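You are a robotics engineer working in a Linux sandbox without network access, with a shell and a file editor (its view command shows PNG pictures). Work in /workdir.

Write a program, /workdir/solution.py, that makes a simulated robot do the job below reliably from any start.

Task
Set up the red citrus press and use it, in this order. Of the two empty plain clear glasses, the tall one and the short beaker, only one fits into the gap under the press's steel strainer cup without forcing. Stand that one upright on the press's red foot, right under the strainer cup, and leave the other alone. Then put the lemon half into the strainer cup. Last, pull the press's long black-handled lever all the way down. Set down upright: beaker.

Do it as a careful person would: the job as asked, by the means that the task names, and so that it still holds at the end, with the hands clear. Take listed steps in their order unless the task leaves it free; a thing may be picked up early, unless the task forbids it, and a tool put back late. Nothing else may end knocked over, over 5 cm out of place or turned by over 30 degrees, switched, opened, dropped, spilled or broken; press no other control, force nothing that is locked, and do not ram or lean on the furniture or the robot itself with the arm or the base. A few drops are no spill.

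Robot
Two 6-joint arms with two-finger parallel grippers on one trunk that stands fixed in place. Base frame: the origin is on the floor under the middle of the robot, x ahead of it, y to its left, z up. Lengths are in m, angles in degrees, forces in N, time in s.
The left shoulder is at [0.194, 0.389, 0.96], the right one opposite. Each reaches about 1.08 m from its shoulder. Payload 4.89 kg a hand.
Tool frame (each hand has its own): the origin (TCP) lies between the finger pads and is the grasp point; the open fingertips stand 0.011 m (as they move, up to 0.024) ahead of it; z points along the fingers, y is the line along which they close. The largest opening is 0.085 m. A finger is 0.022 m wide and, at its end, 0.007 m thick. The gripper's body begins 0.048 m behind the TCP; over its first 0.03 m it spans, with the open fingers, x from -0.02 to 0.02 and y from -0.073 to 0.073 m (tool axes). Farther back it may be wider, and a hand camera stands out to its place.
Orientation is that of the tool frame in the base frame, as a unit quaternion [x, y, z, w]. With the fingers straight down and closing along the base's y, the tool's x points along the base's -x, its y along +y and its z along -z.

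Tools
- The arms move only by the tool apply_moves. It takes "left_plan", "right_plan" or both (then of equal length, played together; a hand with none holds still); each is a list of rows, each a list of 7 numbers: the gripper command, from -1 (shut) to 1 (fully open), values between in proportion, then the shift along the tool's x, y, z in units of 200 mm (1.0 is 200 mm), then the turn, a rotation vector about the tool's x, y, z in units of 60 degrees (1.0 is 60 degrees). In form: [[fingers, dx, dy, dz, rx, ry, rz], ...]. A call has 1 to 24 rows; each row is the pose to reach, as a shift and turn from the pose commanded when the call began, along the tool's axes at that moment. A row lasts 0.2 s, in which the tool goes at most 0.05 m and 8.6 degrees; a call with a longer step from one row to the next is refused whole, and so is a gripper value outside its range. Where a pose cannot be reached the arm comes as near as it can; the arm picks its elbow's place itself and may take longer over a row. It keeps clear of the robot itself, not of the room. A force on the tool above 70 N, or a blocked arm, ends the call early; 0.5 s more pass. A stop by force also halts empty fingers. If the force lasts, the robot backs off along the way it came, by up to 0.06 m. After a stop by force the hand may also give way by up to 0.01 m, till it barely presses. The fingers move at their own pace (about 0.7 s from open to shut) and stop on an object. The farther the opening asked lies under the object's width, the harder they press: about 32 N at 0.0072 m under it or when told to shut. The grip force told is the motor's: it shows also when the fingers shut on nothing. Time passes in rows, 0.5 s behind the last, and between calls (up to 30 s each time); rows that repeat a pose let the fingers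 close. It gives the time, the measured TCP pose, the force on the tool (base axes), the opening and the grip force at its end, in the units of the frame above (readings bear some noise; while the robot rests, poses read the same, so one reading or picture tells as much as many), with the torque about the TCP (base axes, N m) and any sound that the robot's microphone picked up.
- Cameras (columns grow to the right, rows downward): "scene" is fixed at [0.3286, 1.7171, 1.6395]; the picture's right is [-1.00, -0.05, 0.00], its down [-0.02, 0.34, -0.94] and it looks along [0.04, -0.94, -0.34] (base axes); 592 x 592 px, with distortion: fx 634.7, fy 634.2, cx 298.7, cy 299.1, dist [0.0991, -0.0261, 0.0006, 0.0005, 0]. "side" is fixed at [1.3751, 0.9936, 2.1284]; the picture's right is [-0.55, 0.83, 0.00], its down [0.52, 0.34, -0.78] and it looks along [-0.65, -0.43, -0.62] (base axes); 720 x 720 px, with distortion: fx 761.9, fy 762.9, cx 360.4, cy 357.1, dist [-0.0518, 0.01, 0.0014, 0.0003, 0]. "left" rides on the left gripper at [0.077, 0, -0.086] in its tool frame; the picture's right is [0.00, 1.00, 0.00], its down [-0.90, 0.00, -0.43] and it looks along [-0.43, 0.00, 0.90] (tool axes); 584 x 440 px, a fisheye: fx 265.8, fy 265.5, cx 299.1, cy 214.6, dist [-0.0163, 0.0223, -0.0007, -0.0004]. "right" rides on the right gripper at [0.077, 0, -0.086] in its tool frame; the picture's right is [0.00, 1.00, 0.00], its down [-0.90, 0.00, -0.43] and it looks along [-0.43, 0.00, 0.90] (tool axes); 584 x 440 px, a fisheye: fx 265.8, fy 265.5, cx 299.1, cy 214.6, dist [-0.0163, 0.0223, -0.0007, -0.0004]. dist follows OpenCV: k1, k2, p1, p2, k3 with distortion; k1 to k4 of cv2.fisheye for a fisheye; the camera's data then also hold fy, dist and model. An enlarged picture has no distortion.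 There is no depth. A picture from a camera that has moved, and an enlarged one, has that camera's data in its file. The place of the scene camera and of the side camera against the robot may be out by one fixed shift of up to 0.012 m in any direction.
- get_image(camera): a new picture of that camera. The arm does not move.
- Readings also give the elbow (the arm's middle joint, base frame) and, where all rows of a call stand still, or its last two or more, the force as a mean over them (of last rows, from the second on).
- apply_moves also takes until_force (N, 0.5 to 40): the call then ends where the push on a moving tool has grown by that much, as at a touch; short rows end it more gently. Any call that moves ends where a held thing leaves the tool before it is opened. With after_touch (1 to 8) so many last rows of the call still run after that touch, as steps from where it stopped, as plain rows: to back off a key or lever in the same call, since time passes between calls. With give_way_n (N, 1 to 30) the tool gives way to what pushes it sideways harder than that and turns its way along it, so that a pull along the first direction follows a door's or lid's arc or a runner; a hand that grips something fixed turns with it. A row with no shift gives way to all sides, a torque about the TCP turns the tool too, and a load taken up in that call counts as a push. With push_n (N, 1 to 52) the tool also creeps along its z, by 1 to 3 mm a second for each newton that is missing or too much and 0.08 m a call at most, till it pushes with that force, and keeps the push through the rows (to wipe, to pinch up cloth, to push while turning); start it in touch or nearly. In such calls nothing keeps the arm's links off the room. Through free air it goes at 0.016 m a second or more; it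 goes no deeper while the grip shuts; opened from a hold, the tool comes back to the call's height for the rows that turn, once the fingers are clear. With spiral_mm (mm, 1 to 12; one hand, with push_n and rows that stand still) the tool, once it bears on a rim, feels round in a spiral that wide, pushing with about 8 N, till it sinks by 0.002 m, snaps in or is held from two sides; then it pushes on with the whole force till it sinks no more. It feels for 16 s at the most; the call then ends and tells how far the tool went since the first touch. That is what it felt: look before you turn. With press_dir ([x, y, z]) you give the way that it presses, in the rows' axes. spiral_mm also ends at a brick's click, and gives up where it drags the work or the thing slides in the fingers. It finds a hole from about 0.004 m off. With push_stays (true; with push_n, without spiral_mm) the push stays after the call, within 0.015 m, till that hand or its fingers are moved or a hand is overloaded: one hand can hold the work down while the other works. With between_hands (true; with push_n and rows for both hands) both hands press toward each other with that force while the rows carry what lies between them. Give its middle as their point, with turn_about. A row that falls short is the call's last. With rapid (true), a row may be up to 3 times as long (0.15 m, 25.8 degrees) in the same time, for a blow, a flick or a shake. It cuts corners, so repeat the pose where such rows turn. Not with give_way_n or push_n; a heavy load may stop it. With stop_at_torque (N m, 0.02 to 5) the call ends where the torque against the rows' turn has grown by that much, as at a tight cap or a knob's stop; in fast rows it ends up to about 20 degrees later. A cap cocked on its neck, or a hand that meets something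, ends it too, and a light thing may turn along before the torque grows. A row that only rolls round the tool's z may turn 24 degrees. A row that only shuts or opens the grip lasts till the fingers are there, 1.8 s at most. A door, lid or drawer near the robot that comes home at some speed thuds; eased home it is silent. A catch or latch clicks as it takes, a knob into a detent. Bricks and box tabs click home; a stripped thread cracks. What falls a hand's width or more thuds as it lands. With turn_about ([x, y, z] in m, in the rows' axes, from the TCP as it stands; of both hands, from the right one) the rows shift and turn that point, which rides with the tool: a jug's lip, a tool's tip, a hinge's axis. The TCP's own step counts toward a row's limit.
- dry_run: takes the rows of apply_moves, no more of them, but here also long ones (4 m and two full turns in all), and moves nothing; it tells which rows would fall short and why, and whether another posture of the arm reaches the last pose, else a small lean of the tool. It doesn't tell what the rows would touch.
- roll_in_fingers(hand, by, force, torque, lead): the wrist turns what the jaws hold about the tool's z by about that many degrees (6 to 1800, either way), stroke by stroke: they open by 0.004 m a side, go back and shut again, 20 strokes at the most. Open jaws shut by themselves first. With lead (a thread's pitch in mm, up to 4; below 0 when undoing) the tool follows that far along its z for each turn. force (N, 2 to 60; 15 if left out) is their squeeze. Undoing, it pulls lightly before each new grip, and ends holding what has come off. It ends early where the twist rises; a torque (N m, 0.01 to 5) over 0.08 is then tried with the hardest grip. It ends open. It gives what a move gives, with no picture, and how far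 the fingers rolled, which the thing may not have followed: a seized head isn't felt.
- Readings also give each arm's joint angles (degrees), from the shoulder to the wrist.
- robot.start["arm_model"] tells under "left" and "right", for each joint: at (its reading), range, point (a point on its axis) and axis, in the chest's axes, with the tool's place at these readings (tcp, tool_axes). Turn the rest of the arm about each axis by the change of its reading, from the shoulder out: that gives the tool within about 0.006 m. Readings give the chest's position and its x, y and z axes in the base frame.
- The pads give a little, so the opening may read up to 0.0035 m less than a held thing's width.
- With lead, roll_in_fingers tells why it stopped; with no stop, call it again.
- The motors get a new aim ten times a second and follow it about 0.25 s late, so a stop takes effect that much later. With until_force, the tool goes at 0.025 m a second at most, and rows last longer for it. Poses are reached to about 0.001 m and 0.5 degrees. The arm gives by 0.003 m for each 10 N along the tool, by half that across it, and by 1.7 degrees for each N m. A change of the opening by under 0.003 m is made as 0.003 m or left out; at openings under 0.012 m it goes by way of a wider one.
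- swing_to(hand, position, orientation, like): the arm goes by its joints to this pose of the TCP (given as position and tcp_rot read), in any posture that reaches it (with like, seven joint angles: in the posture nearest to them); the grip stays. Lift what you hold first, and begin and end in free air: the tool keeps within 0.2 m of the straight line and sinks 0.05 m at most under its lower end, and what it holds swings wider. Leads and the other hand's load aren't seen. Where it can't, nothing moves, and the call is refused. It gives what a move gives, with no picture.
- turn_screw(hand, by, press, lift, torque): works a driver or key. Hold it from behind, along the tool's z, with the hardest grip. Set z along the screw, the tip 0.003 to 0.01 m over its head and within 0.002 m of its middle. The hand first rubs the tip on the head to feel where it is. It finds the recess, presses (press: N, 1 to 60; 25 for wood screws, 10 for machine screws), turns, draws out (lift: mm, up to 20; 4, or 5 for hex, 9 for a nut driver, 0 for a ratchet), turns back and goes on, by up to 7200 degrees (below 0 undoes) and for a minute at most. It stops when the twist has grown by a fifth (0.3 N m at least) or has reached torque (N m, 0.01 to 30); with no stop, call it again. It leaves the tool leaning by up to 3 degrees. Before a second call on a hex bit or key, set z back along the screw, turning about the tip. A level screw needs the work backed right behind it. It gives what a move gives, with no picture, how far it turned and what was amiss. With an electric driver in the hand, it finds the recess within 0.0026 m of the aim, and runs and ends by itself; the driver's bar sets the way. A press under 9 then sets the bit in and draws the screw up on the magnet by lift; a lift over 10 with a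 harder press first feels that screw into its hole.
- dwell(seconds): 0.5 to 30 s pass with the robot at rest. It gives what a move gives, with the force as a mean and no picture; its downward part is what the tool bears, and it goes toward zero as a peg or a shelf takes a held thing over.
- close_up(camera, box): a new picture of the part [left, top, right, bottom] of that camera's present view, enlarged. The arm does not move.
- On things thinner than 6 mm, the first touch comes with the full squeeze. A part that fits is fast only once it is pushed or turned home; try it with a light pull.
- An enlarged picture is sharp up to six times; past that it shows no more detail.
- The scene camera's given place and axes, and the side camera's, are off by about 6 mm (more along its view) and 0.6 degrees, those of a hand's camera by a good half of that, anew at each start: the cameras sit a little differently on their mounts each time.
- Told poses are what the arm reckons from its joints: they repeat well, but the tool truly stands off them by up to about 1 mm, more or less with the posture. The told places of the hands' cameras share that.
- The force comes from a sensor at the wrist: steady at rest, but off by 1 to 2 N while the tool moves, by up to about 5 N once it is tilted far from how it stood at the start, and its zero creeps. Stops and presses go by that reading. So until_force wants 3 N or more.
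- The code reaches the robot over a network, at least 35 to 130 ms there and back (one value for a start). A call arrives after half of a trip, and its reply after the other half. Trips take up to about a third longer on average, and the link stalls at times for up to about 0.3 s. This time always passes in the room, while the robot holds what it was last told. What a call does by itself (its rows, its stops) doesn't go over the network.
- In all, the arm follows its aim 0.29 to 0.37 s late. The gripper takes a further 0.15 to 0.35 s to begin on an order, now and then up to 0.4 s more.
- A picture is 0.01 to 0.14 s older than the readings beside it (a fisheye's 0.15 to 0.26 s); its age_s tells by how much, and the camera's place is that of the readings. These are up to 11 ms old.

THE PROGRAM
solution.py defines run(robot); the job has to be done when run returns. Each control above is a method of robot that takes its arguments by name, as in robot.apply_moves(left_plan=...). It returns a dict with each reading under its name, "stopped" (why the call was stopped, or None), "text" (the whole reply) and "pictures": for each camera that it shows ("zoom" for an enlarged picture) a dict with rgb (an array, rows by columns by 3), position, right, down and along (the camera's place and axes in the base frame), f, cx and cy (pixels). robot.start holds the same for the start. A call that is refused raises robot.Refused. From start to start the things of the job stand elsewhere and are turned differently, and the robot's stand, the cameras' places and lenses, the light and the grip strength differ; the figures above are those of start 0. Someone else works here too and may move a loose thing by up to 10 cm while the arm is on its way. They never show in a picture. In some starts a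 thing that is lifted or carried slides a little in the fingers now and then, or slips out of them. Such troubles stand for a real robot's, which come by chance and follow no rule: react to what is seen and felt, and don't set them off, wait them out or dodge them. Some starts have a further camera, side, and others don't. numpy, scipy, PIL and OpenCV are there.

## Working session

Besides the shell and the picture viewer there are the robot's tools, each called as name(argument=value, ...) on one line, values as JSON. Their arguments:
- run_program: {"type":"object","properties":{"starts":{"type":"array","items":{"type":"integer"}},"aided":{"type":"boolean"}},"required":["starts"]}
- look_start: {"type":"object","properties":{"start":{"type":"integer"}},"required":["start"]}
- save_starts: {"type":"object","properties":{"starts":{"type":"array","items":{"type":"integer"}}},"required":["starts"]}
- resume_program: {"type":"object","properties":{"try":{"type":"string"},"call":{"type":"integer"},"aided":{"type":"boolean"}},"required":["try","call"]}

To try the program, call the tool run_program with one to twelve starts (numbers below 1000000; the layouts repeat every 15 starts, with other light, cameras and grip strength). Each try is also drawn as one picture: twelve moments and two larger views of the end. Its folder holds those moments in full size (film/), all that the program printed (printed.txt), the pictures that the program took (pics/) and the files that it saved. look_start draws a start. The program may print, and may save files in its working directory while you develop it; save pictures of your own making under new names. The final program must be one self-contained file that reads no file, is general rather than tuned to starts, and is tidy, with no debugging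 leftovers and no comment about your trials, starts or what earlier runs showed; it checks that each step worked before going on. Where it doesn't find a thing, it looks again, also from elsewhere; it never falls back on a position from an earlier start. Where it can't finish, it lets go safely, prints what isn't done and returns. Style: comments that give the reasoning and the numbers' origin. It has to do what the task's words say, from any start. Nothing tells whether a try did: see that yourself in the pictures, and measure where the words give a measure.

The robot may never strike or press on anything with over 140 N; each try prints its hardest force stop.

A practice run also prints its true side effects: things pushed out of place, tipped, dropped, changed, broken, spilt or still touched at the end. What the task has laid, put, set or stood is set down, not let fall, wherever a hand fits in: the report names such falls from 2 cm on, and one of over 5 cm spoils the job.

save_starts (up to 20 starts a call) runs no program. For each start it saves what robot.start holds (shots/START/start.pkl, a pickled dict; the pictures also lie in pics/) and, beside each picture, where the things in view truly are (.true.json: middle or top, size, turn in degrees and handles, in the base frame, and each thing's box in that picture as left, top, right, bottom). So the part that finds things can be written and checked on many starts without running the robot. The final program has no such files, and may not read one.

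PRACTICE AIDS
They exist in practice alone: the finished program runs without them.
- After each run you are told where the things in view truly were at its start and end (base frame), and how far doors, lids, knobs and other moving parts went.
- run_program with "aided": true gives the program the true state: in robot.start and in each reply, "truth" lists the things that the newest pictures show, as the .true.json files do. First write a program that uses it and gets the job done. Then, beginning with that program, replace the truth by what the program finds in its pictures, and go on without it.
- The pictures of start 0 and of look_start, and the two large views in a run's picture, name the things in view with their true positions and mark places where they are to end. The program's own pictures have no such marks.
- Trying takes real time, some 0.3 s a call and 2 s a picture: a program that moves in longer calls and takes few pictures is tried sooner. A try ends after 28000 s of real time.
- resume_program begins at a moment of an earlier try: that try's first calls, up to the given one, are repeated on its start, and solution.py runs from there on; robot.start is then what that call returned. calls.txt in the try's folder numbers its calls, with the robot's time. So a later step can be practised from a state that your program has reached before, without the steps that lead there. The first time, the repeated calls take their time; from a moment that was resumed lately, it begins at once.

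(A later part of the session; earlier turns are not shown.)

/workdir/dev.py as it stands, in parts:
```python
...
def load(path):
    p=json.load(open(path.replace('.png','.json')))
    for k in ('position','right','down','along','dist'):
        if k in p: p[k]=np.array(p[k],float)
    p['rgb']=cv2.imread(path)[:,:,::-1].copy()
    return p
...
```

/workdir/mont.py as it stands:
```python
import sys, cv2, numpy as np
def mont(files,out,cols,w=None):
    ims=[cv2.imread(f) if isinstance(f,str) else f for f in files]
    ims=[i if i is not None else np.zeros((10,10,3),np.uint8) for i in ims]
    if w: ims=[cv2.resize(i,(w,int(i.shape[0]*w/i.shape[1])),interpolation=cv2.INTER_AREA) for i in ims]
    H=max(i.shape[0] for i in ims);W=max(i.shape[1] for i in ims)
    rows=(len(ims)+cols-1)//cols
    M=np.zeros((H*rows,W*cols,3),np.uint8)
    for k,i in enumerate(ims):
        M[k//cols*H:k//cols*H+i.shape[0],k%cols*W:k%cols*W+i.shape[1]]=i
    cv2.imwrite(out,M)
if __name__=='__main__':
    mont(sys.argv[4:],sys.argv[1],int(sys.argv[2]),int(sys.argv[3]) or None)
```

View /workdir/start0/pics/000_side.png

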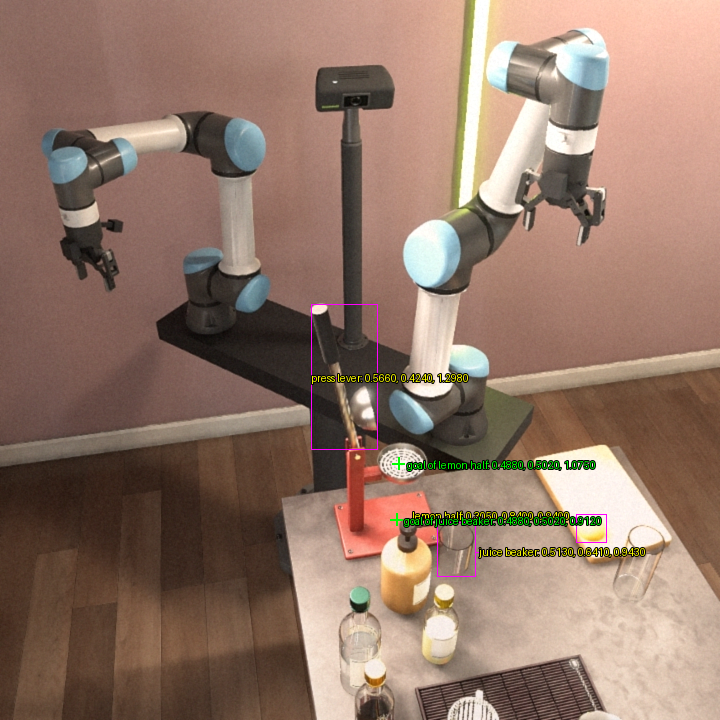

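```bash
cd /workdir && ls runs; ls runs/008_start4 runs/008_start4/pics | head -100; cat exp1.py | head -120; nproc; free -g; python3 -c "import cv2,scipy,numpy;print(cv2.__version__,scipy.__version__,numpy.__version__)"
```

```text
002_start6
003_start0
004_start0
005_start3
006_start3
007_start0
007_start1
008_start10
008_start11
008_start12
008_start13
008_start14
008_start2
008_start4
008_start5
008_start6
008_start7
008_start8
008_start9
runs/008_start4:
calls.txt
film
film.png
log.json
log.txt
pics
printed.txt
solution.py

runs/008_start4/pics:
000_left.json
000_left.png
000_right.json
000_right.png
000_scene.json
000_scene.png
000_side.json
000_side.png
001_zoom.json
001_zoom.png
003_left.json
003_left.png
004_zoom.json
004_zoom.png
006_left.json
006_left.png
009_left.json
009_left.png
010_side.json
010_side.png
013_left.json
013_left.png
014_zoom.json
014_zoom.png
015_side.json
015_side.png
017_left.json
017_left.png
018_side.json
018_side.png
019_side.json
019_side.png
021_left.json
021_left.png
022_zoom.json
022_zoom.png
023_side.json
023_side.png
026_left.json
026_left.png
027_side.json
027_side.png
029_left.json
029_left.png
033_left.json
033_left.png
035_left.json
035_left.png
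036_side.json
036_side.png
039_left.json
039_left.png
044_left.json
044_left.png
046_left.json
046_left.png
047_zoom.json
047_zoom.png
048_side.json
048_side.png
051_left.json
051_left.png
052_side.json
052_side.png
054_left.json
054_left.png
056_left.json
056_left.png
060_left.json
060_left.png
063_left.json
063_left.png
066_left.json
066_left.png
071_left.json
071_left.png
import sys, json; sys.path.insert(0,'/workdir/src'); sys.path.insert(0,'/workdir')
from world import *
import dev
np.set_printoptions(precision=4,suppress=True,linewidth=150)
class A:
    def __init__(s,robot,hand):
        s.robot,s.hand=robot,hand; s.kin=Kinematics(robot.start,hand); s.read(robot.start); s.grip=1.0
    def read(s,r):
        h=s.hand; s.r=r
        s.pos=np.array(r[h+'_position']); s.rot=Rotation.from_quat(r[h+'_tcp_rot']).as_matrix(); s.opening=r[h+'_opening']; s.force=np.array(r[h+'_force'])
        s.q=np.radians(r[h+'_joint angles'])[Kinematics.JOINTS]
    def move(s,poses,grip=None,speed=0.2,tag='',**kw):
        if grip is not None: s.grip=2*grip/0.085-1
        rows=[]; p0,r0=s.pos,s.rot
        for p,r in poses:
            rv=Rotation.from_matrix(r0.T@r).as_rotvec()
            n=max(1,int(np.ceil(max(np.linalg.norm(p-p0)/(0.2*speed),np.degrees(np.linalg.norm(rv))/8))))
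            rows+=[(p0+(p-p0)*k/n,r0@Rotation.from_rotvec(rv*k/n).as_matrix()) for k in range(1,n+1)]
            p0,r0=p,r
        for i in range(0,len(rows),20):
            plan=[[s.grip,*((p-s.pos)@s.rot/0.2),*(Rotation.from_matrix(s.rot.T@r).as_rotvec(degrees=True)/60)] for p,r in rows[i:i+20]]
            r=s.robot.apply_moves(**{s.hand+'_plan':np.round(plan,5).tolist()},**kw); s.read(r)
            if r['stopped']: break
        extra=[l for l in r['text'].split('\n') if not l.startswith(('left_','right_','chest','clock')) and 'joints allow' not in l]
        print(f"{r['clock']:6.1f} {tag} err",(s.pos-poses[-1][0])*1e3,'F',s.force,'T',r[s.hand+'_torque'],'open',s.opening,r[s.hand+'_grip_force'],r['stopped'],extra)
        return r
    def travel(s,p,r,grip=None,tag=''):
        q1=s.kin.inverse(p[None],r[None])[0]; q0=s.kin.inverse(s.pos[None],s.rot[None])[0]
        n=max(2,int(np.degrees(np.abs(q1-q0).max())/5))
        _,_,P,R=s.kin.forward(q0+(q1-q0)*np.linspace(0,1,n)[1:,None])
        return s.move(list(zip(P,R)),grip,tag=tag)
def run(robot):
    arms={h:A(robot,h) for h in('left','right')}; L=arms['left']
    th={t['name']:t for t in robot.start['truth']}
    def shot(cam='side',tag=''):
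        r=robot.get_image(camera=cam)
        for t in r['truth']: th[t['name']]=t
        print('   truth',tag,[(t['name'],t['centre'],t.get('tilt',t.get('now'))) for t in r['truth'] if t['name'] in('juice beaker','lemon half','press lever')])
    t=th["press's strainer"]; pr=Press(t['top'][0],t['top'][1],np.radians(t['yaw']))
    W=lambda p,R:(pr.to_base(p),pr.rot@R)
    hd=-45 if t['yaw']==0 else -90
    R=tool_rot(hd,32); d=np.array([np.cos(np.radians(hd)),np.sin(np.radians(hd)),0])
    def G(): 
        b=pr.from_base(th['juice beaker']['centre']); b[2]=0.948; return b-0.004*d
    L.travel(*W(G()-0.06*d+[0,0,0.2],R),tag='above'); shot('left'); shot()
    L.move([W(G()-0.04*d+[0,0,0.09],R)],tag='pre'); shot('left'); shot()
    L.move([W(G()-0.02*d+[0,0,0.03],R),W(G(),R)],speed=0.1,tag='in'); shot('left')
    g=G()
    L.move([W(g,R)],grip=0,tag='close'); shot('left')
    L.move([W(g+[0,0,0.02],R)],speed=0.05,tag='lift'); shot('left')
    e=np.array([0,0,0.968])-0.004*d
    L.move([W(e-0.14*d,R)],speed=0.12,tag='entry'); shot('left'); shot()
    L.move([W(e,R)],speed=0.08,tag='under'); shot('left'); shot()
    L.move([W(e-[0,0,0.015],R)],speed=0.01,until_force=4,tag='down'); shot()
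    L.move([(L.pos,L.rot)],grip=0.085,tag='open')
    L.move([W(e-0.12*d,R),W(e-0.16*d+[0,0,0.15],R)],speed=0.12,tag='out'); shot('left'); shot()
    hd=-75 if t['yaw']==0 else -100
    R=tool_rot(hd,70); d=np.array([np.cos(np.radians(hd)),np.sin(np.radians(hd)),0])
    def M():
        b=pr.from_base(th['lemon half']['centre']); b[2]=0.922; return b
    L.travel(*W(M()+[0,0,0.2],R),tag='above lemon'); shot('left'); shot()
    L.move([W(M()+[0,0,0.08],R)],grip=0.075,tag='pre'); shot('left')
    L.move([W(M()+[0,0,0.03],R)],tag='pre2')
    L.move([W(M()+[0,0,0.005],R)],speed=0.01,until_force=4,tag='touch'); print('   touch z',L.pos[2]-0.922); shot('left')
    L.move([(L.pos+[0,0,0.006],L.rot)],tag='up')
    L.move([(L.pos,L.rot)],grip=0,tag='close'); shot('left'); h=L.pos[2]-0.922
    m=M()
    L.move([W(m+[0,0,0.05],R)],speed=0.08,tag='lift'); shot('left'); shot()
    L.move([W(np.array([0,0.13,1.1+h]),R),W(np.array([0,0,1.1+h]),R)],speed=0.12,tag='over'); shot('left'); shot()
    L.move([W(np.array([0,0,1.065+h]),R)],speed=0.01,until_force=4,tag='down'); print('   h',h,L.pos[2]-1.075); shot('left'); shot()
    L.move([(L.pos,L.rot)],grip=L.opening+0.006,tag='open')
    L.move([W(np.array([0,0,1.115+h]),R)],speed=0.05,tag='up'); shot('left')
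    L.move([W(np.array([0,0.15,1.25]),R),W(np.array([-0.05,0.35,1.3]),R)],grip=0.085,tag='away'); shot()
    if t['yaw']==0: H,beta,gam=arms['right'],0,0
    else: H,beta,gam=L,0,60
    def LP(ang,back=0):
        al,ah=lever_axes(ang)
        side=np.cos(np.radians(beta))*np.array([1,0,0])+np.sin(np.radians(beta))*ah
        z=np.cos(np.radians(gam))*side-np.sin(np.radians(gam))*al
        y=np.cross(al,side)
        return W(PIVOT+.28*al-back*z,np.stack([np.cross(y,z),y,z],1))
    if H is L: H.travel(*W(np.array([-0.05,0.2,1.55]),R),tag='via')
    else: H.move([(H.pos+[-0.08,0,0.1],H.rot)])
    H.travel(*LP(100,0.11),tag='pre lever'); shot(H.hand); shot()
    H.move([LP(100)],speed=0.1,tag='in'); shot(H.hand)
    H.move([LP(100)],grip=0,tag='close')
    for a in range(100,0,-10):
        H.move([LP(a-k) for k in (2.5,5,7.5,10)],speed=0.1,tag=f'pull {a-10}')
        if a in(70,30,10): shot()
    H.move([LP(-k) for k in (1,2,3,4,5)],until_force=15,tag='end'); shot(); shot(H.hand)
    H.move([(H.pos,H.rot)],grip=0.06,tag='open')
    H.move([LP(0,0.1)],speed=0.1,tag='back'); shot(H.hand)
    robot.dwell(seconds=3); shot()
2
               total        used        free      shared  buff/cache   available
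Mem:               3           0           3           0           0           3
Swap:              0           0           0
4.12.0 1.16.1 2.3.5
```

```bash
cd /workdir && cat > ds.py <<'EOF'
import json, glob, os, numpy as np, dev
RUNS=sorted(glob.glob('/workdir/runs/00[78]_start*'),key=lambda d:int(d.split('start')[1]))
def index(d):
    log=json.load(open(d+'/log.json'))
    recs=[r for r in log if r['call'] in('get_image','close_up')]
    fs=[f for f in sorted(glob.glob(d+'/pics/*.png')) if not os.path.basename(f).startswith('000')]
    out=[dict(file=f'{d}/pics/000_{c}.png',tag='start',cam=c,zoom=False,truth=log[0]['truth'],read=log[0]['read']) for c in('scene','side','left','right') if os.path.exists(f'{d}/pics/000_{c}.png')]
    assert len(fs)==len(recs),(d,len(fs),len(recs))
    for f,r in zip(fs,recs): out.append(dict(file=f,tag=r['tag'],cam=r['cam'],zoom=r['call']=='close_up',truth=r['truth'],read=r['read']))
    return out
IDX={int(d.split('start')[1]):index(d) for d in RUNS}
def get(s,tag,cam='left',zoom=False):
    return [e for e in IDX[s] if e['tag']==tag and e['cam']==cam and e['zoom']==zoom]
def pic(e): return dev.load(e['file'])
def press(s):
    t=IDX[s][0]['truth']["press's strainer"]; return np.array([t['top'][0],t['top'][1],np.radians(t['yaw'])])
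EOF
python3 -c "
import ds,json
from mont import mont
print(ds.IDX.keys())
print(json.dumps(ds.IDX[4][0]['truth'],indent=0)[:2500].replace('\n',' '))
mont([ds.get(s,'survey')[0]['file'] for s in (0,1,2,4,5,6,9,10,13)],'v/a.jpg',3,520)
mont([ds.get(s,t)[0]['file'] for s in (0,1,2) for t in ('pressA','pressB')]+[ds.get(s,'beakerpre')[0]['file'] for s in (0,1,5)],'v/b.jpg',3,520)
"
```

```text
dict_keys([0, 1, 2, 4, 5, 6, 7, 8, 9, 10, 11, 12, 13, 14])
{ "juice beaker": { "name": "juice beaker", "centre": [ 0.853, 0.213, 0.943 ], "size": [ 0.068, 0.066, 0.085 ], "yaw": -144.0, "tilt": 0, "foot_top_z": [ 0.9, 0.985 ] }, "foot of the press": { "name": "foot of the press", "top": [ 0.7, 0.01, 0.912 ], "size": [ 0.09, 0.09 ], "yaw": 0.0 }, "lemon half": { "name": "lemon half", "centre": [ 0.821, 0.374, 0.94 ], "size": [ 0.058, 0.058, 0.036 ], "yaw": 14.0, "tilt": 0, "foot_top_z": [ 0.922, 0.958 ] }, "press's strainer": { "name": "press's strainer", "top": [ 0.7, 0.01, 1.075 ], "size": [ 0.072, 0.072 ], "yaw": 0.0 }, "press lever": { "name": "press lever", "centre": [ 0.7, -0.101, 1.298 ], "handles": [ [ 0.7, -0.129, 1.411 ] ], "moves": "turns", "axis": [ 1.0, 0.0, 0.0 ], "pivot": [ 0.7, -0.08, 1.135 ], "now": 100.0, "shut_open": [ 100.0, 0.0 ] } }
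```

View /workdir/v/a.jpg

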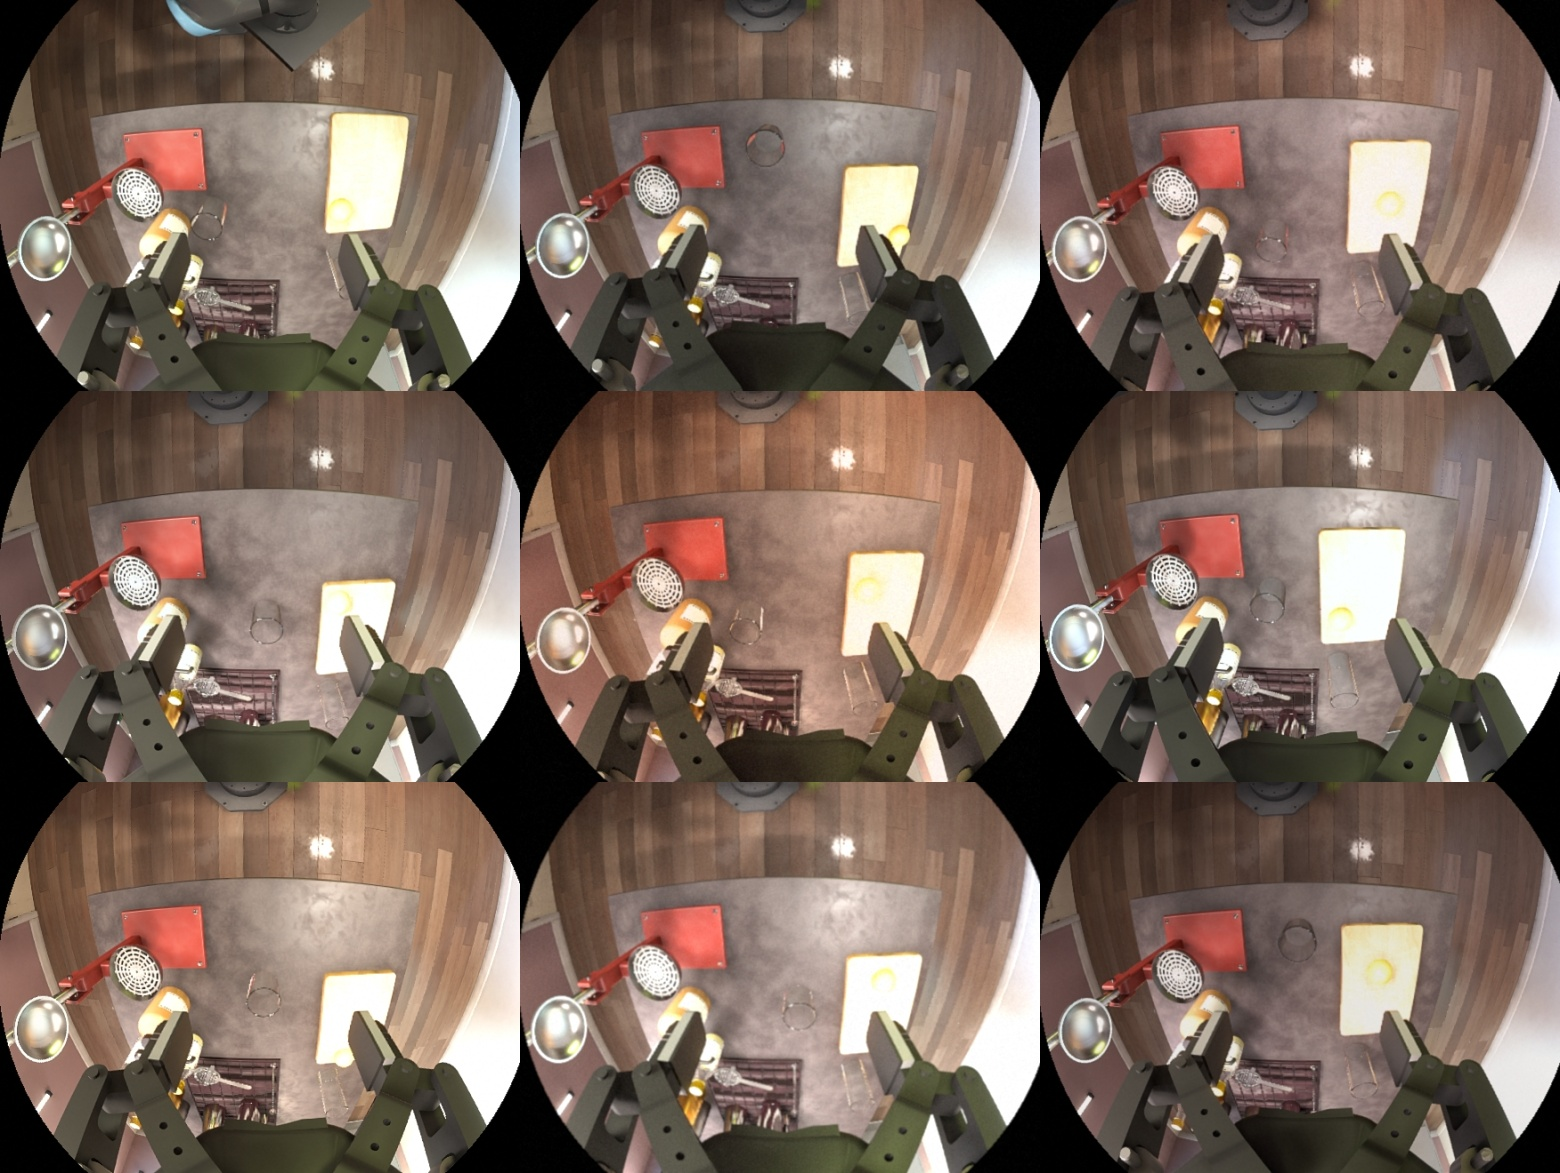

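View /workdir/v/b.jpg

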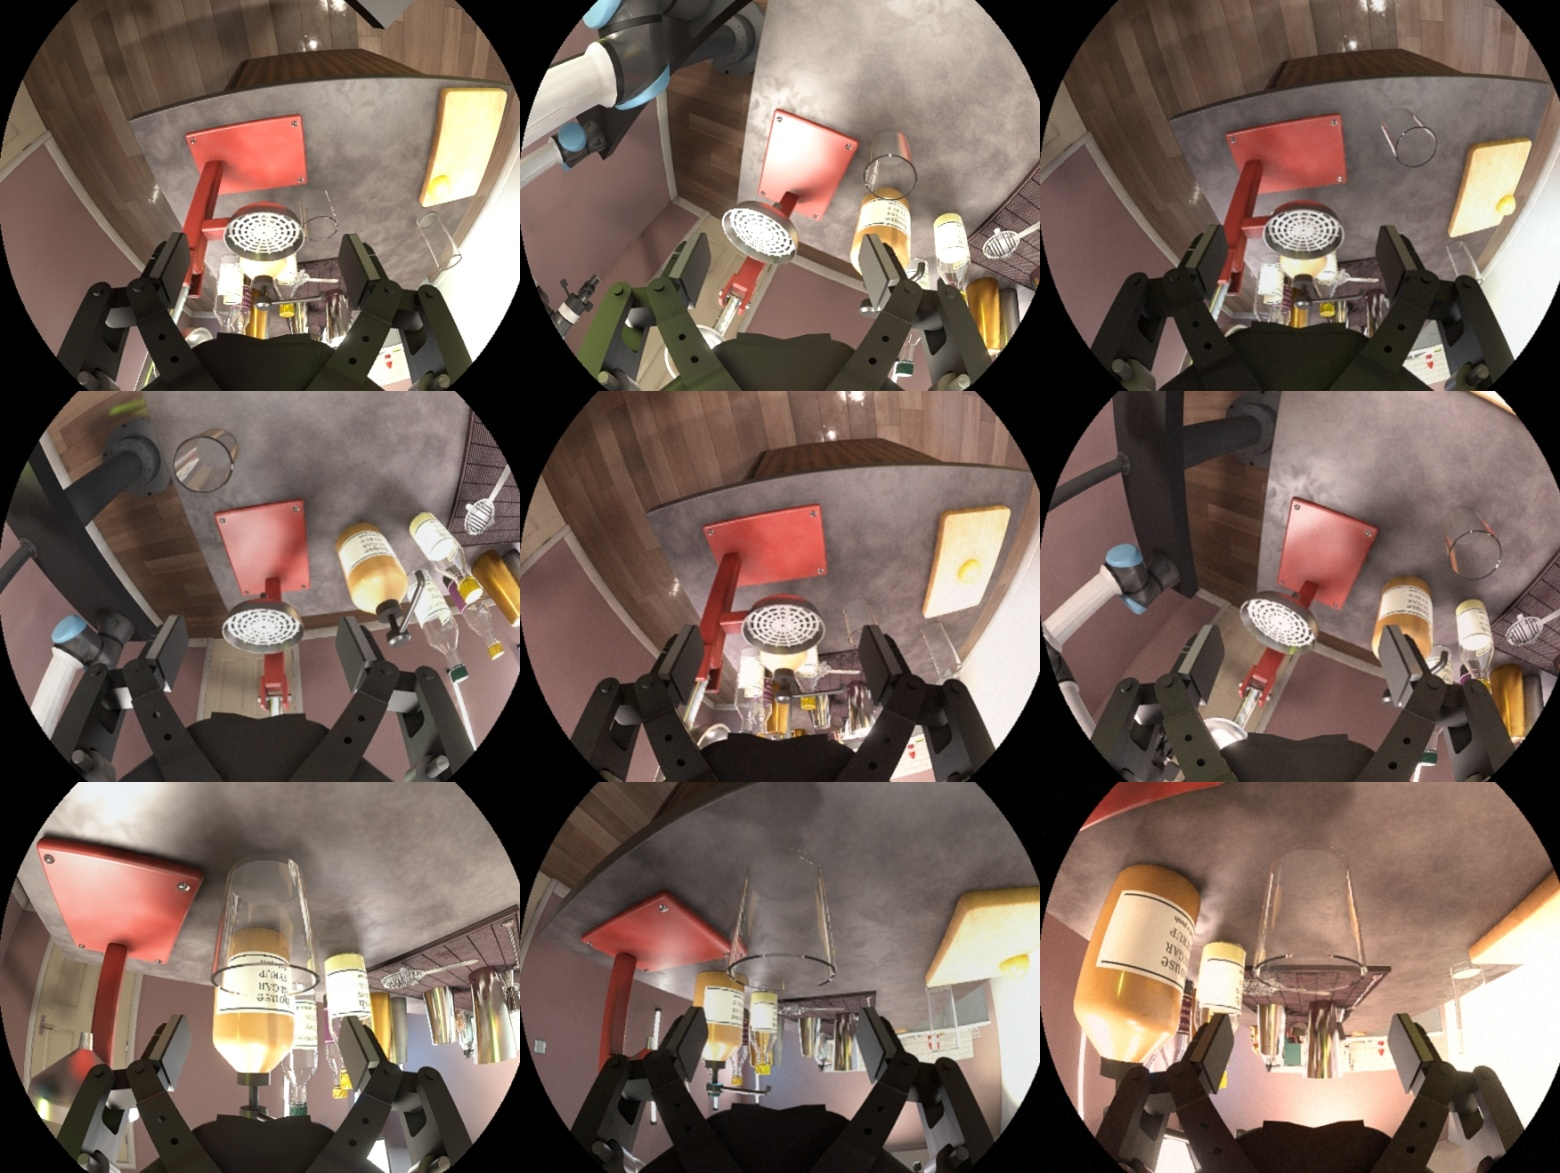

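```bash
cd /workdir
python3 -c "
import ds,json
from mont import mont
mont([ds.get(s,t)[-1]['file'] for s in (0,1,6,10) for t in ('lemonlook','lemonpre','lemonover')],'v/a.jpg',3,480)
"
```

```text
Traceback (most recent call last):
  File "<string>", line 4, in <module>
    mont([ds.get(s,t)[-1]['file'] for s in (0,1,6,10) for t in ('lemonlook','lemonpre','lemonover')],'v/a.jpg',3,480)
          ~~~~~~~~~~~^^^^
IndexError: list index out of range
```

View /workdir/v/a.jpg

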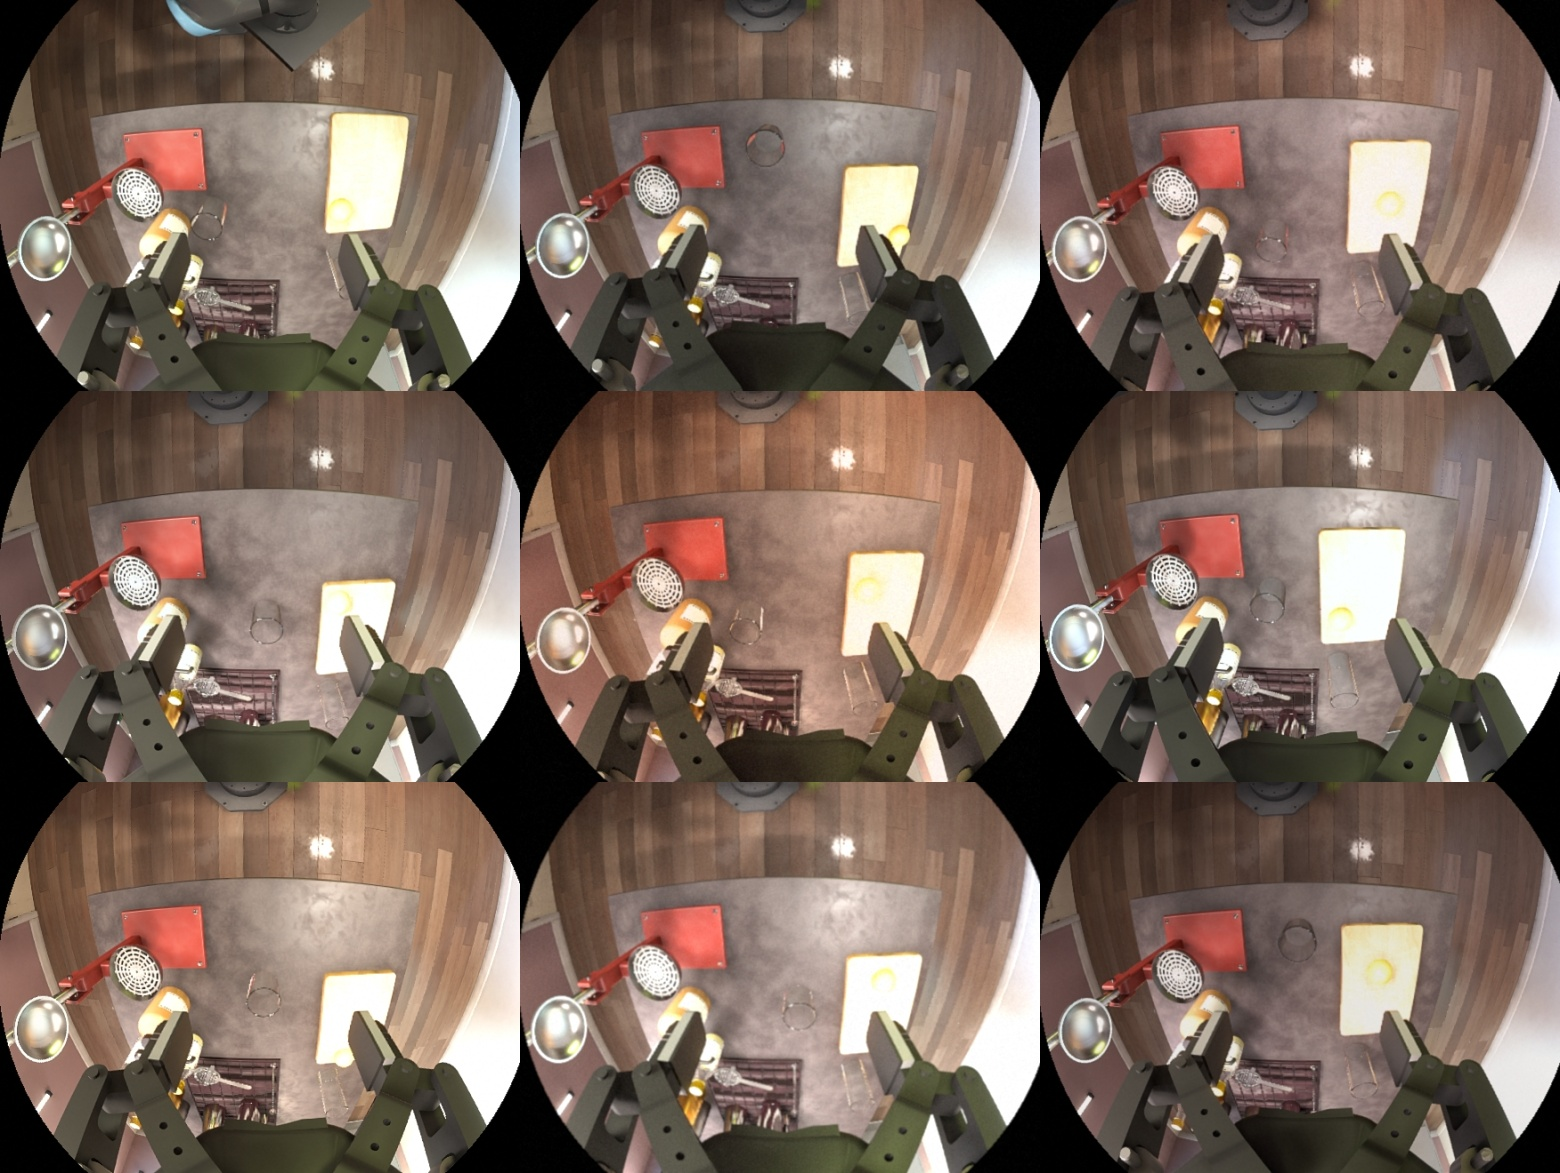

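```bash
cd /workdir && python3 -c "
import ds,json
from collections import Counter
for s in ds.IDX: print(s,dict(Counter(e['tag'] for e in ds.IDX[s] if e['cam']=='left' and not e['zoom'])))
from mont import mont
mont([ds.get(s,t)[-1]['file'] for s in (1,6,10,13) for t in ('lemonlook','lemonpre','lemonover')],'v/c.jpg',3,440)
" | cut -c1-330
```

```text
0 {'start': 1, 'survey': 1, 'pressA': 1, 'pressB': 1, 'beakerlook': 1, 'beakerpre': 1, 'beakerin': 1, 'beakerlift': 1, 'beakerentry': 1, 'beakerunder': 1, 'beakerout': 1, 'beakercheck': 1, 'lemonlook': 1, 'lemonpre': 1, 'lemonin': 1, 'lemonlift': 1, 'lemonrise': 1, 'lemonover': 1, 'lemonup': 1}
1 {'start': 1, 'survey': 1, 'pressA': 1, 'pressB': 1, 'beakerlook': 1, 'beakerpre': 1, 'beakerin': 1, 'beakerlift': 1, 'beakerentry': 1, 'beakerunder': 1, 'beakerout': 1, 'beakercheck': 1, 'lemonpre': 1, 'lemonin': 1, 'lemonlift': 1, 'lemonrise': 1, 'lemonover': 1, 'lemonup': 1}
2 {'start': 1, 'survey': 1, 'pressA': 1, 'pressB': 1}
4 {'start': 1, 'survey': 1, 'pressA': 1, 'pressB': 1, 'beakerlook': 2, 'beakerpre': 2, 'beakerin': 1, 'beakerlift': 1, 'beakerentry': 1, 'beakerunder': 1, 'beakerout': 1, 'beakercheck': 1, 'lemonlook': 1, 'lemonpre': 1, 'lemonin': 1, 'lemonlift': 1, 'lemonrise': 1, 'lemonover': 1, 'lemonup': 1}
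5 {'start': 1, 'survey': 1, 'pressA': 1, 'pressB': 1, 'beakerlook': 1, 'beakerpre': 1, 'beakerin': 1, 'beakerlift': 1, 'beakerentry': 1, 'beakerunder': 1, 'beakerout': 1, 'beakercheck': 1, 'lemonlook': 1, 'lemonpre': 1, 'lemonin': 1, 'lemonlift': 1, 'lemonrise': 1, 'lemonover': 1, 'lemonup': 1}
6 {'start': 1, 'survey': 1, 'pressA': 1, 'pressB': 1, 'beakerlook': 1, 'beakerpre': 1, 'beakerin': 1, 'beakerlift': 1, 'beakerentry': 1, 'beakerunder': 1, 'beakerout': 1, 'beakercheck': 1, 'lemonlook': 1, 'lemonpre': 1, 'lemonin': 1, 'lemonlift': 1, 'lemonrise': 1, 'lemonover': 1, 'lemonup': 1}
7 {'start': 1, 'survey': 1, 'pressA': 1, 'pressB': 1, 'beakerlook': 1, 'beakerpre': 1, 'beakerin': 1, 'beakerlift': 1, 'beakerentry': 1, 'beakerunder': 1}
8 {'start': 1, 'survey': 1, 'pressA': 1, 'pressB': 1, 'beakerlook': 2, 'beakerpre': 2, 'beakerin': 1, 'beakerlift': 1, 'beakerentry': 1, 'beakerunder': 1, 'beakerout': 1, 'beakercheck': 1, 'lemonlook': 1, 'lemonpre': 1, 'lemonin': 1, 'lemonlift': 1, 'lemonrise': 1, 'lemonover': 1, 'lemonup': 1}
9 {'start': 1, 'survey': 1, 'pressA': 1, 'pressB': 1, 'beakerlook': 1, 'beakerpre': 1, 'beakerin': 1, 'beakerlift': 1, 'beakerentry': 1, 'beakerunder': 1, 'beakerout': 1, 'beakercheck': 1, 'lemonpre': 1, 'lemonin': 1, 'lemonlift': 1, 'lemonrise': 1, 'lemonover': 1, 'lemonup': 1}
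10 {'start': 1, 'survey': 1, 'pressA': 1, 'pressB': 1, 'beakerlook': 1, 'beakerpre': 1, 'beakerin': 1, 'beakerlift': 1, 'beakerentry': 1, 'beakerunder': 1, 'beakerout': 1, 'beakercheck': 1, 'lemonlook': 2, 'lemonpre': 2, 'lemonin': 1, 'lemonlift': 1, 'lemonrise': 1, 'lemonover': 1, 'lemonup': 1}
11 {'start': 1, 'survey': 1, 'pressA': 1, 'pressB': 1, 'beakerlook': 1, 'beakerpre': 1, 'beakerin': 1, 'beakerlift': 1, 'beakerentry': 1, 'beakerunder': 1, 'beakerout': 1, 'beakercheck': 1, 'lemonlook': 1, 'lemonpre': 1, 'lemonin': 1, 'lemonlift': 1, 'lemonrise': 1, 'lemonover': 1, 'lemonup': 1}
12 {'start': 1, 'survey': 1, 'pressA': 1, 'pressB': 1, 'beakerlook': 1, 'beakerpre': 1, 'beakerin': 1, 'beakerlift': 1, 'beakerentry': 1, 'beakerunder': 1, 'beakerout': 1, 'beakercheck': 1, 'lemonlook': 1, 'lemonpre': 1, 'lemonin': 1, 'lemonlift': 1, 'lemonrise': 1, 'lemonover': 1, 'lemonup': 1}
13 {'start': 1, 'survey': 1, 'pressA': 1, 'pressB': 1, 'beakerlook': 1, 'beakerpre': 1, 'beakerin': 1, 'beakerlift': 1, 'beakerentry': 1, 'beakerunder': 1, 'beakerout': 1, 'beakercheck': 1, 'lemonlook': 1, 'lemonpre': 1, 'lemonin': 1, 'lemonlift': 1, 'lemonrise': 1, 'lemonover': 1, 'lemonup': 1}
14 {'start': 1, 'survey': 1, 'pressA': 1, 'pressB': 1}Traceback (most recent call last):
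  File "<string>", line 6, in <module>
    mont([ds.get(s,t)[-1]['file'] for s in (1,6,10,13) for t in ('lemonlook','lemonpre','lemonover')],'v/c.jpg',3,440)
          ~~~~~~~~~~~^^^^
IndexError: list index out of range
```

```bash
cd /workdir && python3 -c "
import ds,json
from mont import mont
mont([ds.get(s,t)[-1]['file'] for s in (0,6,10,13) for t in ('lemonlook','lemonpre','lemonover')],'v/c.jpg',3,420)
"
```

```text
(no output)
```

View /workdir/v/c.jpg

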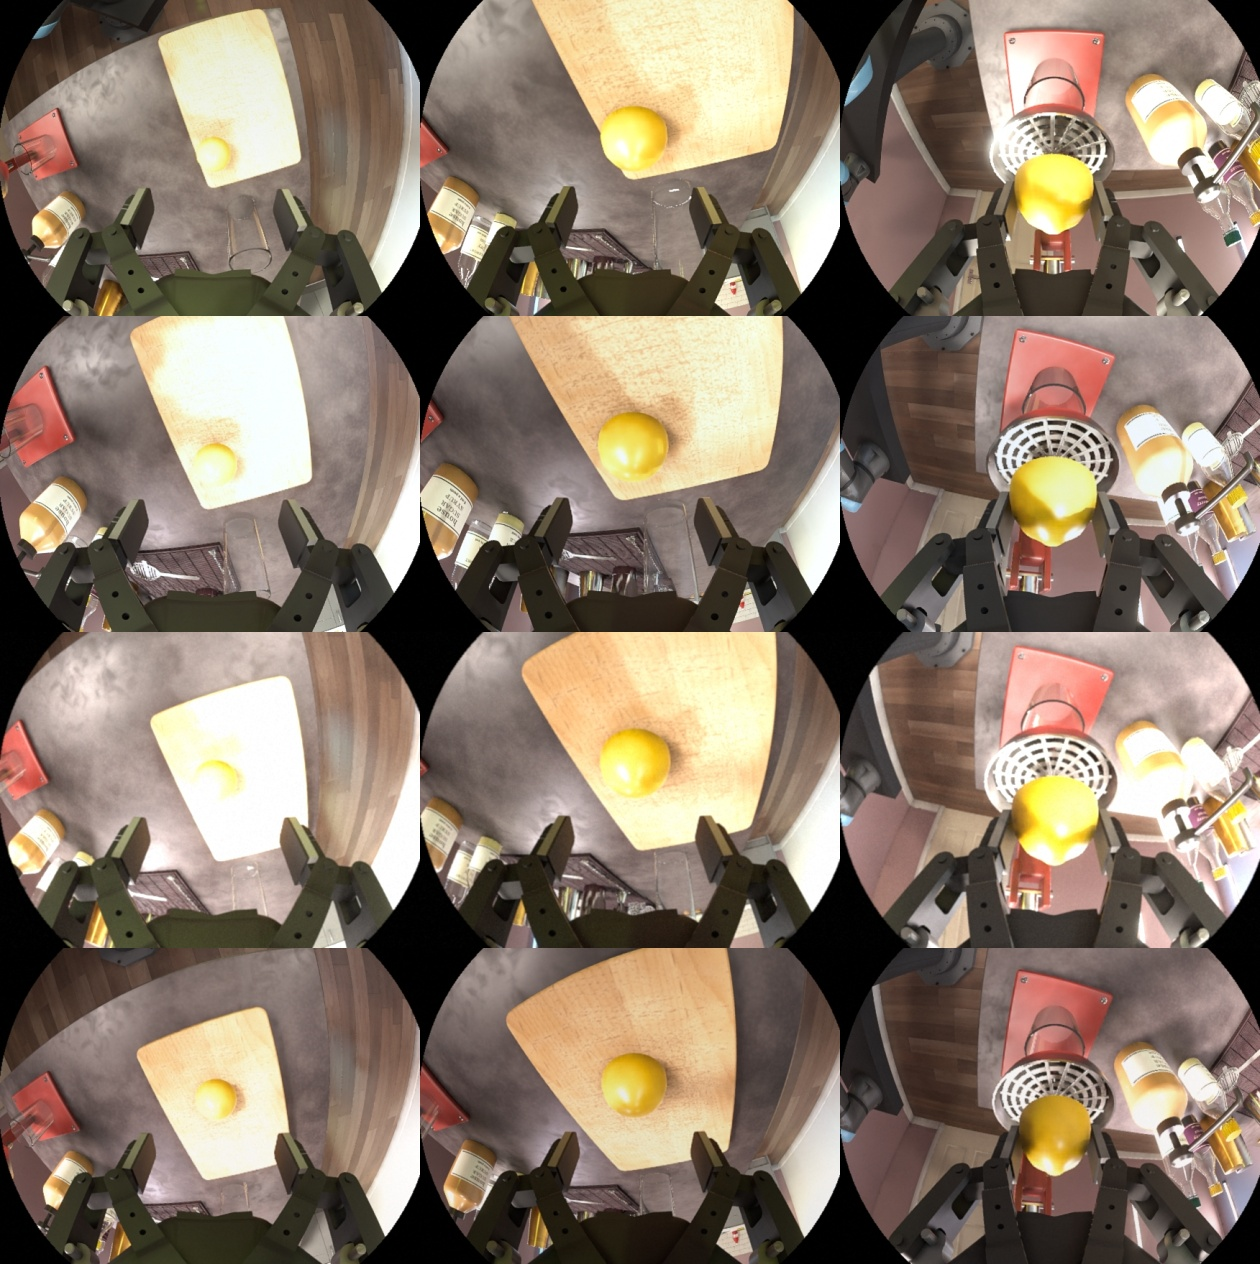

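```bash
cd /workdir && python3 -c "
import ds,json
from mont import mont
mont([f for s in (6,10,9) for f in (ds.get(s,'fixed','scene',True)[0]['file'],ds.get(s,'survey','left',True)[0]['file'],ds.get(s,'beakerlook','left',True)[0]['file'])],'v/c.jpg',3,420)
"
```

```text
(no output)
```

View /workdir/v/c.jpg

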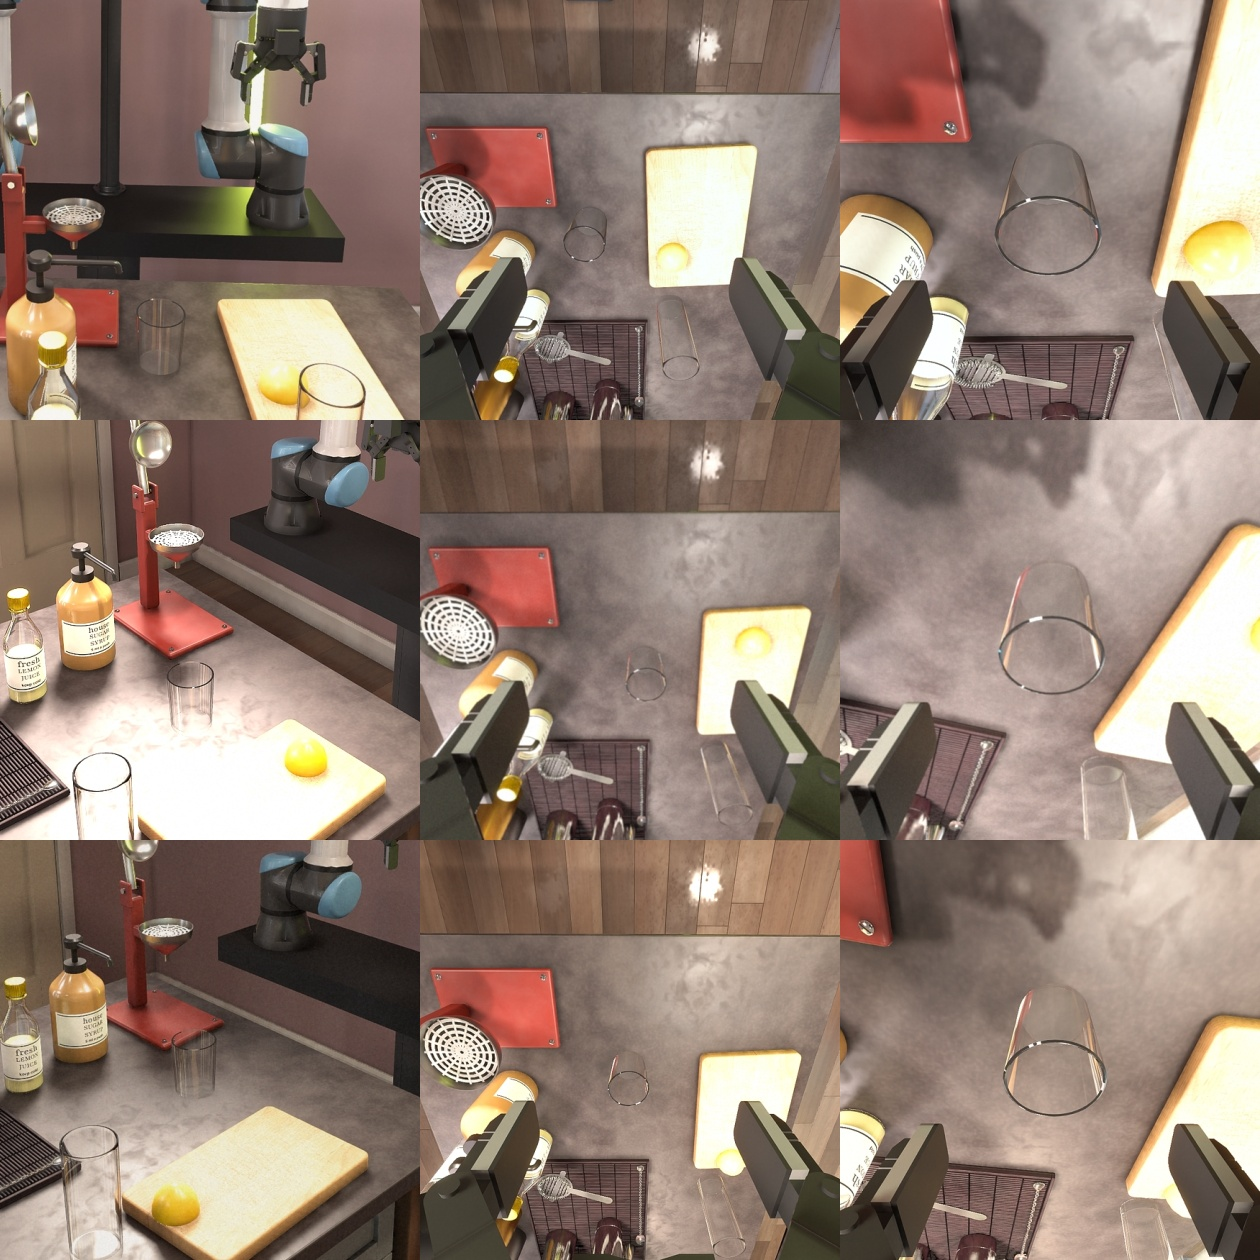

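```bash
cd /workdir && python3 -c "
import ds,json
from mont import mont
mont([ds.get(s,t)[-1]['file'] for s in (12,5) for t in ('beakerin','beakerentry','beakerunder')]+[ds.get(12,'beakerout')[0]['file'],ds.get(12,'beakercheck')[0]['file'],ds.get(12,'beakercheck','left',True)[0]['file']],'v/c.jpg',3,460)
"; sed -n 1,200p runs/008_start12/log.txt | grep -n beaker | cut -c1-260
```

```text
8:10 13.3 beakerlook [0.6546, 0.219, 1.0745] F [0.0, 0.2, -0.1] o 0.0851   [('juice', [0.699, 0.211, 0.943], 0), ('lemon', [0.752, 0.332, 0.94], 0)]
9:   look beakerlook (np.float64(-10.0), 50, 0.22)
10:14 15.4 beakerpre [0.6802, 0.2148, 1.0227] F [-0.2, 0.3, 1.4] o 0.0851   [('juice', [0.699, 0.211, 0.943], 0), ('lemon', [0.752, 0.332, 0.94], 0)]
11:17 17.4 beakerin [0.6955, 0.2113, 0.9478] F [-0.9, 0.8, 1.6] o 0.0851   [('juice', [0.699, 0.211, 0.943], 0), ('lemon', [0.752, 0.332, 0.94], 0)]
12:19 19.8 beakerin [0.6955, 0.2114, 0.9479] F [-0.9, 0.9, 1.2] o 0.0635   [('juice', [0.699, 0.211, 0.943], 0), ('lemon', [0.752, 0.332, 0.94], 0)]
13:20 21.2 beakerlift [0.6946, 0.2116, 0.9678] F [-0.9, 0.4, -0.1] o 0.0644   [('juice', [0.695, 0.212, 0.954], 8), ('lemon', [0.752, 0.332, 0.94], 0)]
14:22 23.7 beakerentry [0.6281, 0.0847, 0.9686] F [0.5, 2.4, -1.3] o 0.0641   [('juice', [0.629, 0.084, 0.958], 5), ('lemon', [0.752, 0.332, 0.94], 0)]
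15:25 26.7 beakerunder [0.6983, -0.0372, 0.9677] F [0.5, 2.3, 0.1] o 0.0641   [('juice', [0.699, -0.038, 0.957], 5), ('lemon', [0.752, 0.332, 0.94], 0)]
16:27 27.9 beakerdown [0.698, -0.037, 0.9676] F [0.4, 2.3, 0.8] o 0.0641 stopped in row 3 (left hand): the force on the tool changed by as much as was asked; the commanded pose now li  [('juice', [0.699, -0.037, 0.957], 5), ('lemon', [0.752, 0.332, 0.94], 0)]
17:28 29.4 beakerdown [0.698, -0.037, 0.9676] F [0.4, 2.4, -0.3] o 0.0851   [('juice', [0.698, -0.037, 0.955], 0), ('lemon', [0.752, 0.332, 0.94], 0)]
18:29 32.1 beakerout [0.6328, 0.0759, 1.0686] F [0.3, 1.9, -0.3] o 0.0851   [('juice', [0.698, -0.037, 0.955], 0), ('lemon', [0.752, 0.332, 0.94], 0)]
19:31 33.8 beakercheck [0.6523, 0.0428, 1.0621] F [0.5, 1.6, -0.8] o 0.0851   [('juice', [0.698, -0.037, 0.955], 0), ('lemon', [0.752, 0.332, 0.94], 0)]
20:   look beakercheck (np.float64(-60.0), 30, 0.24)
```

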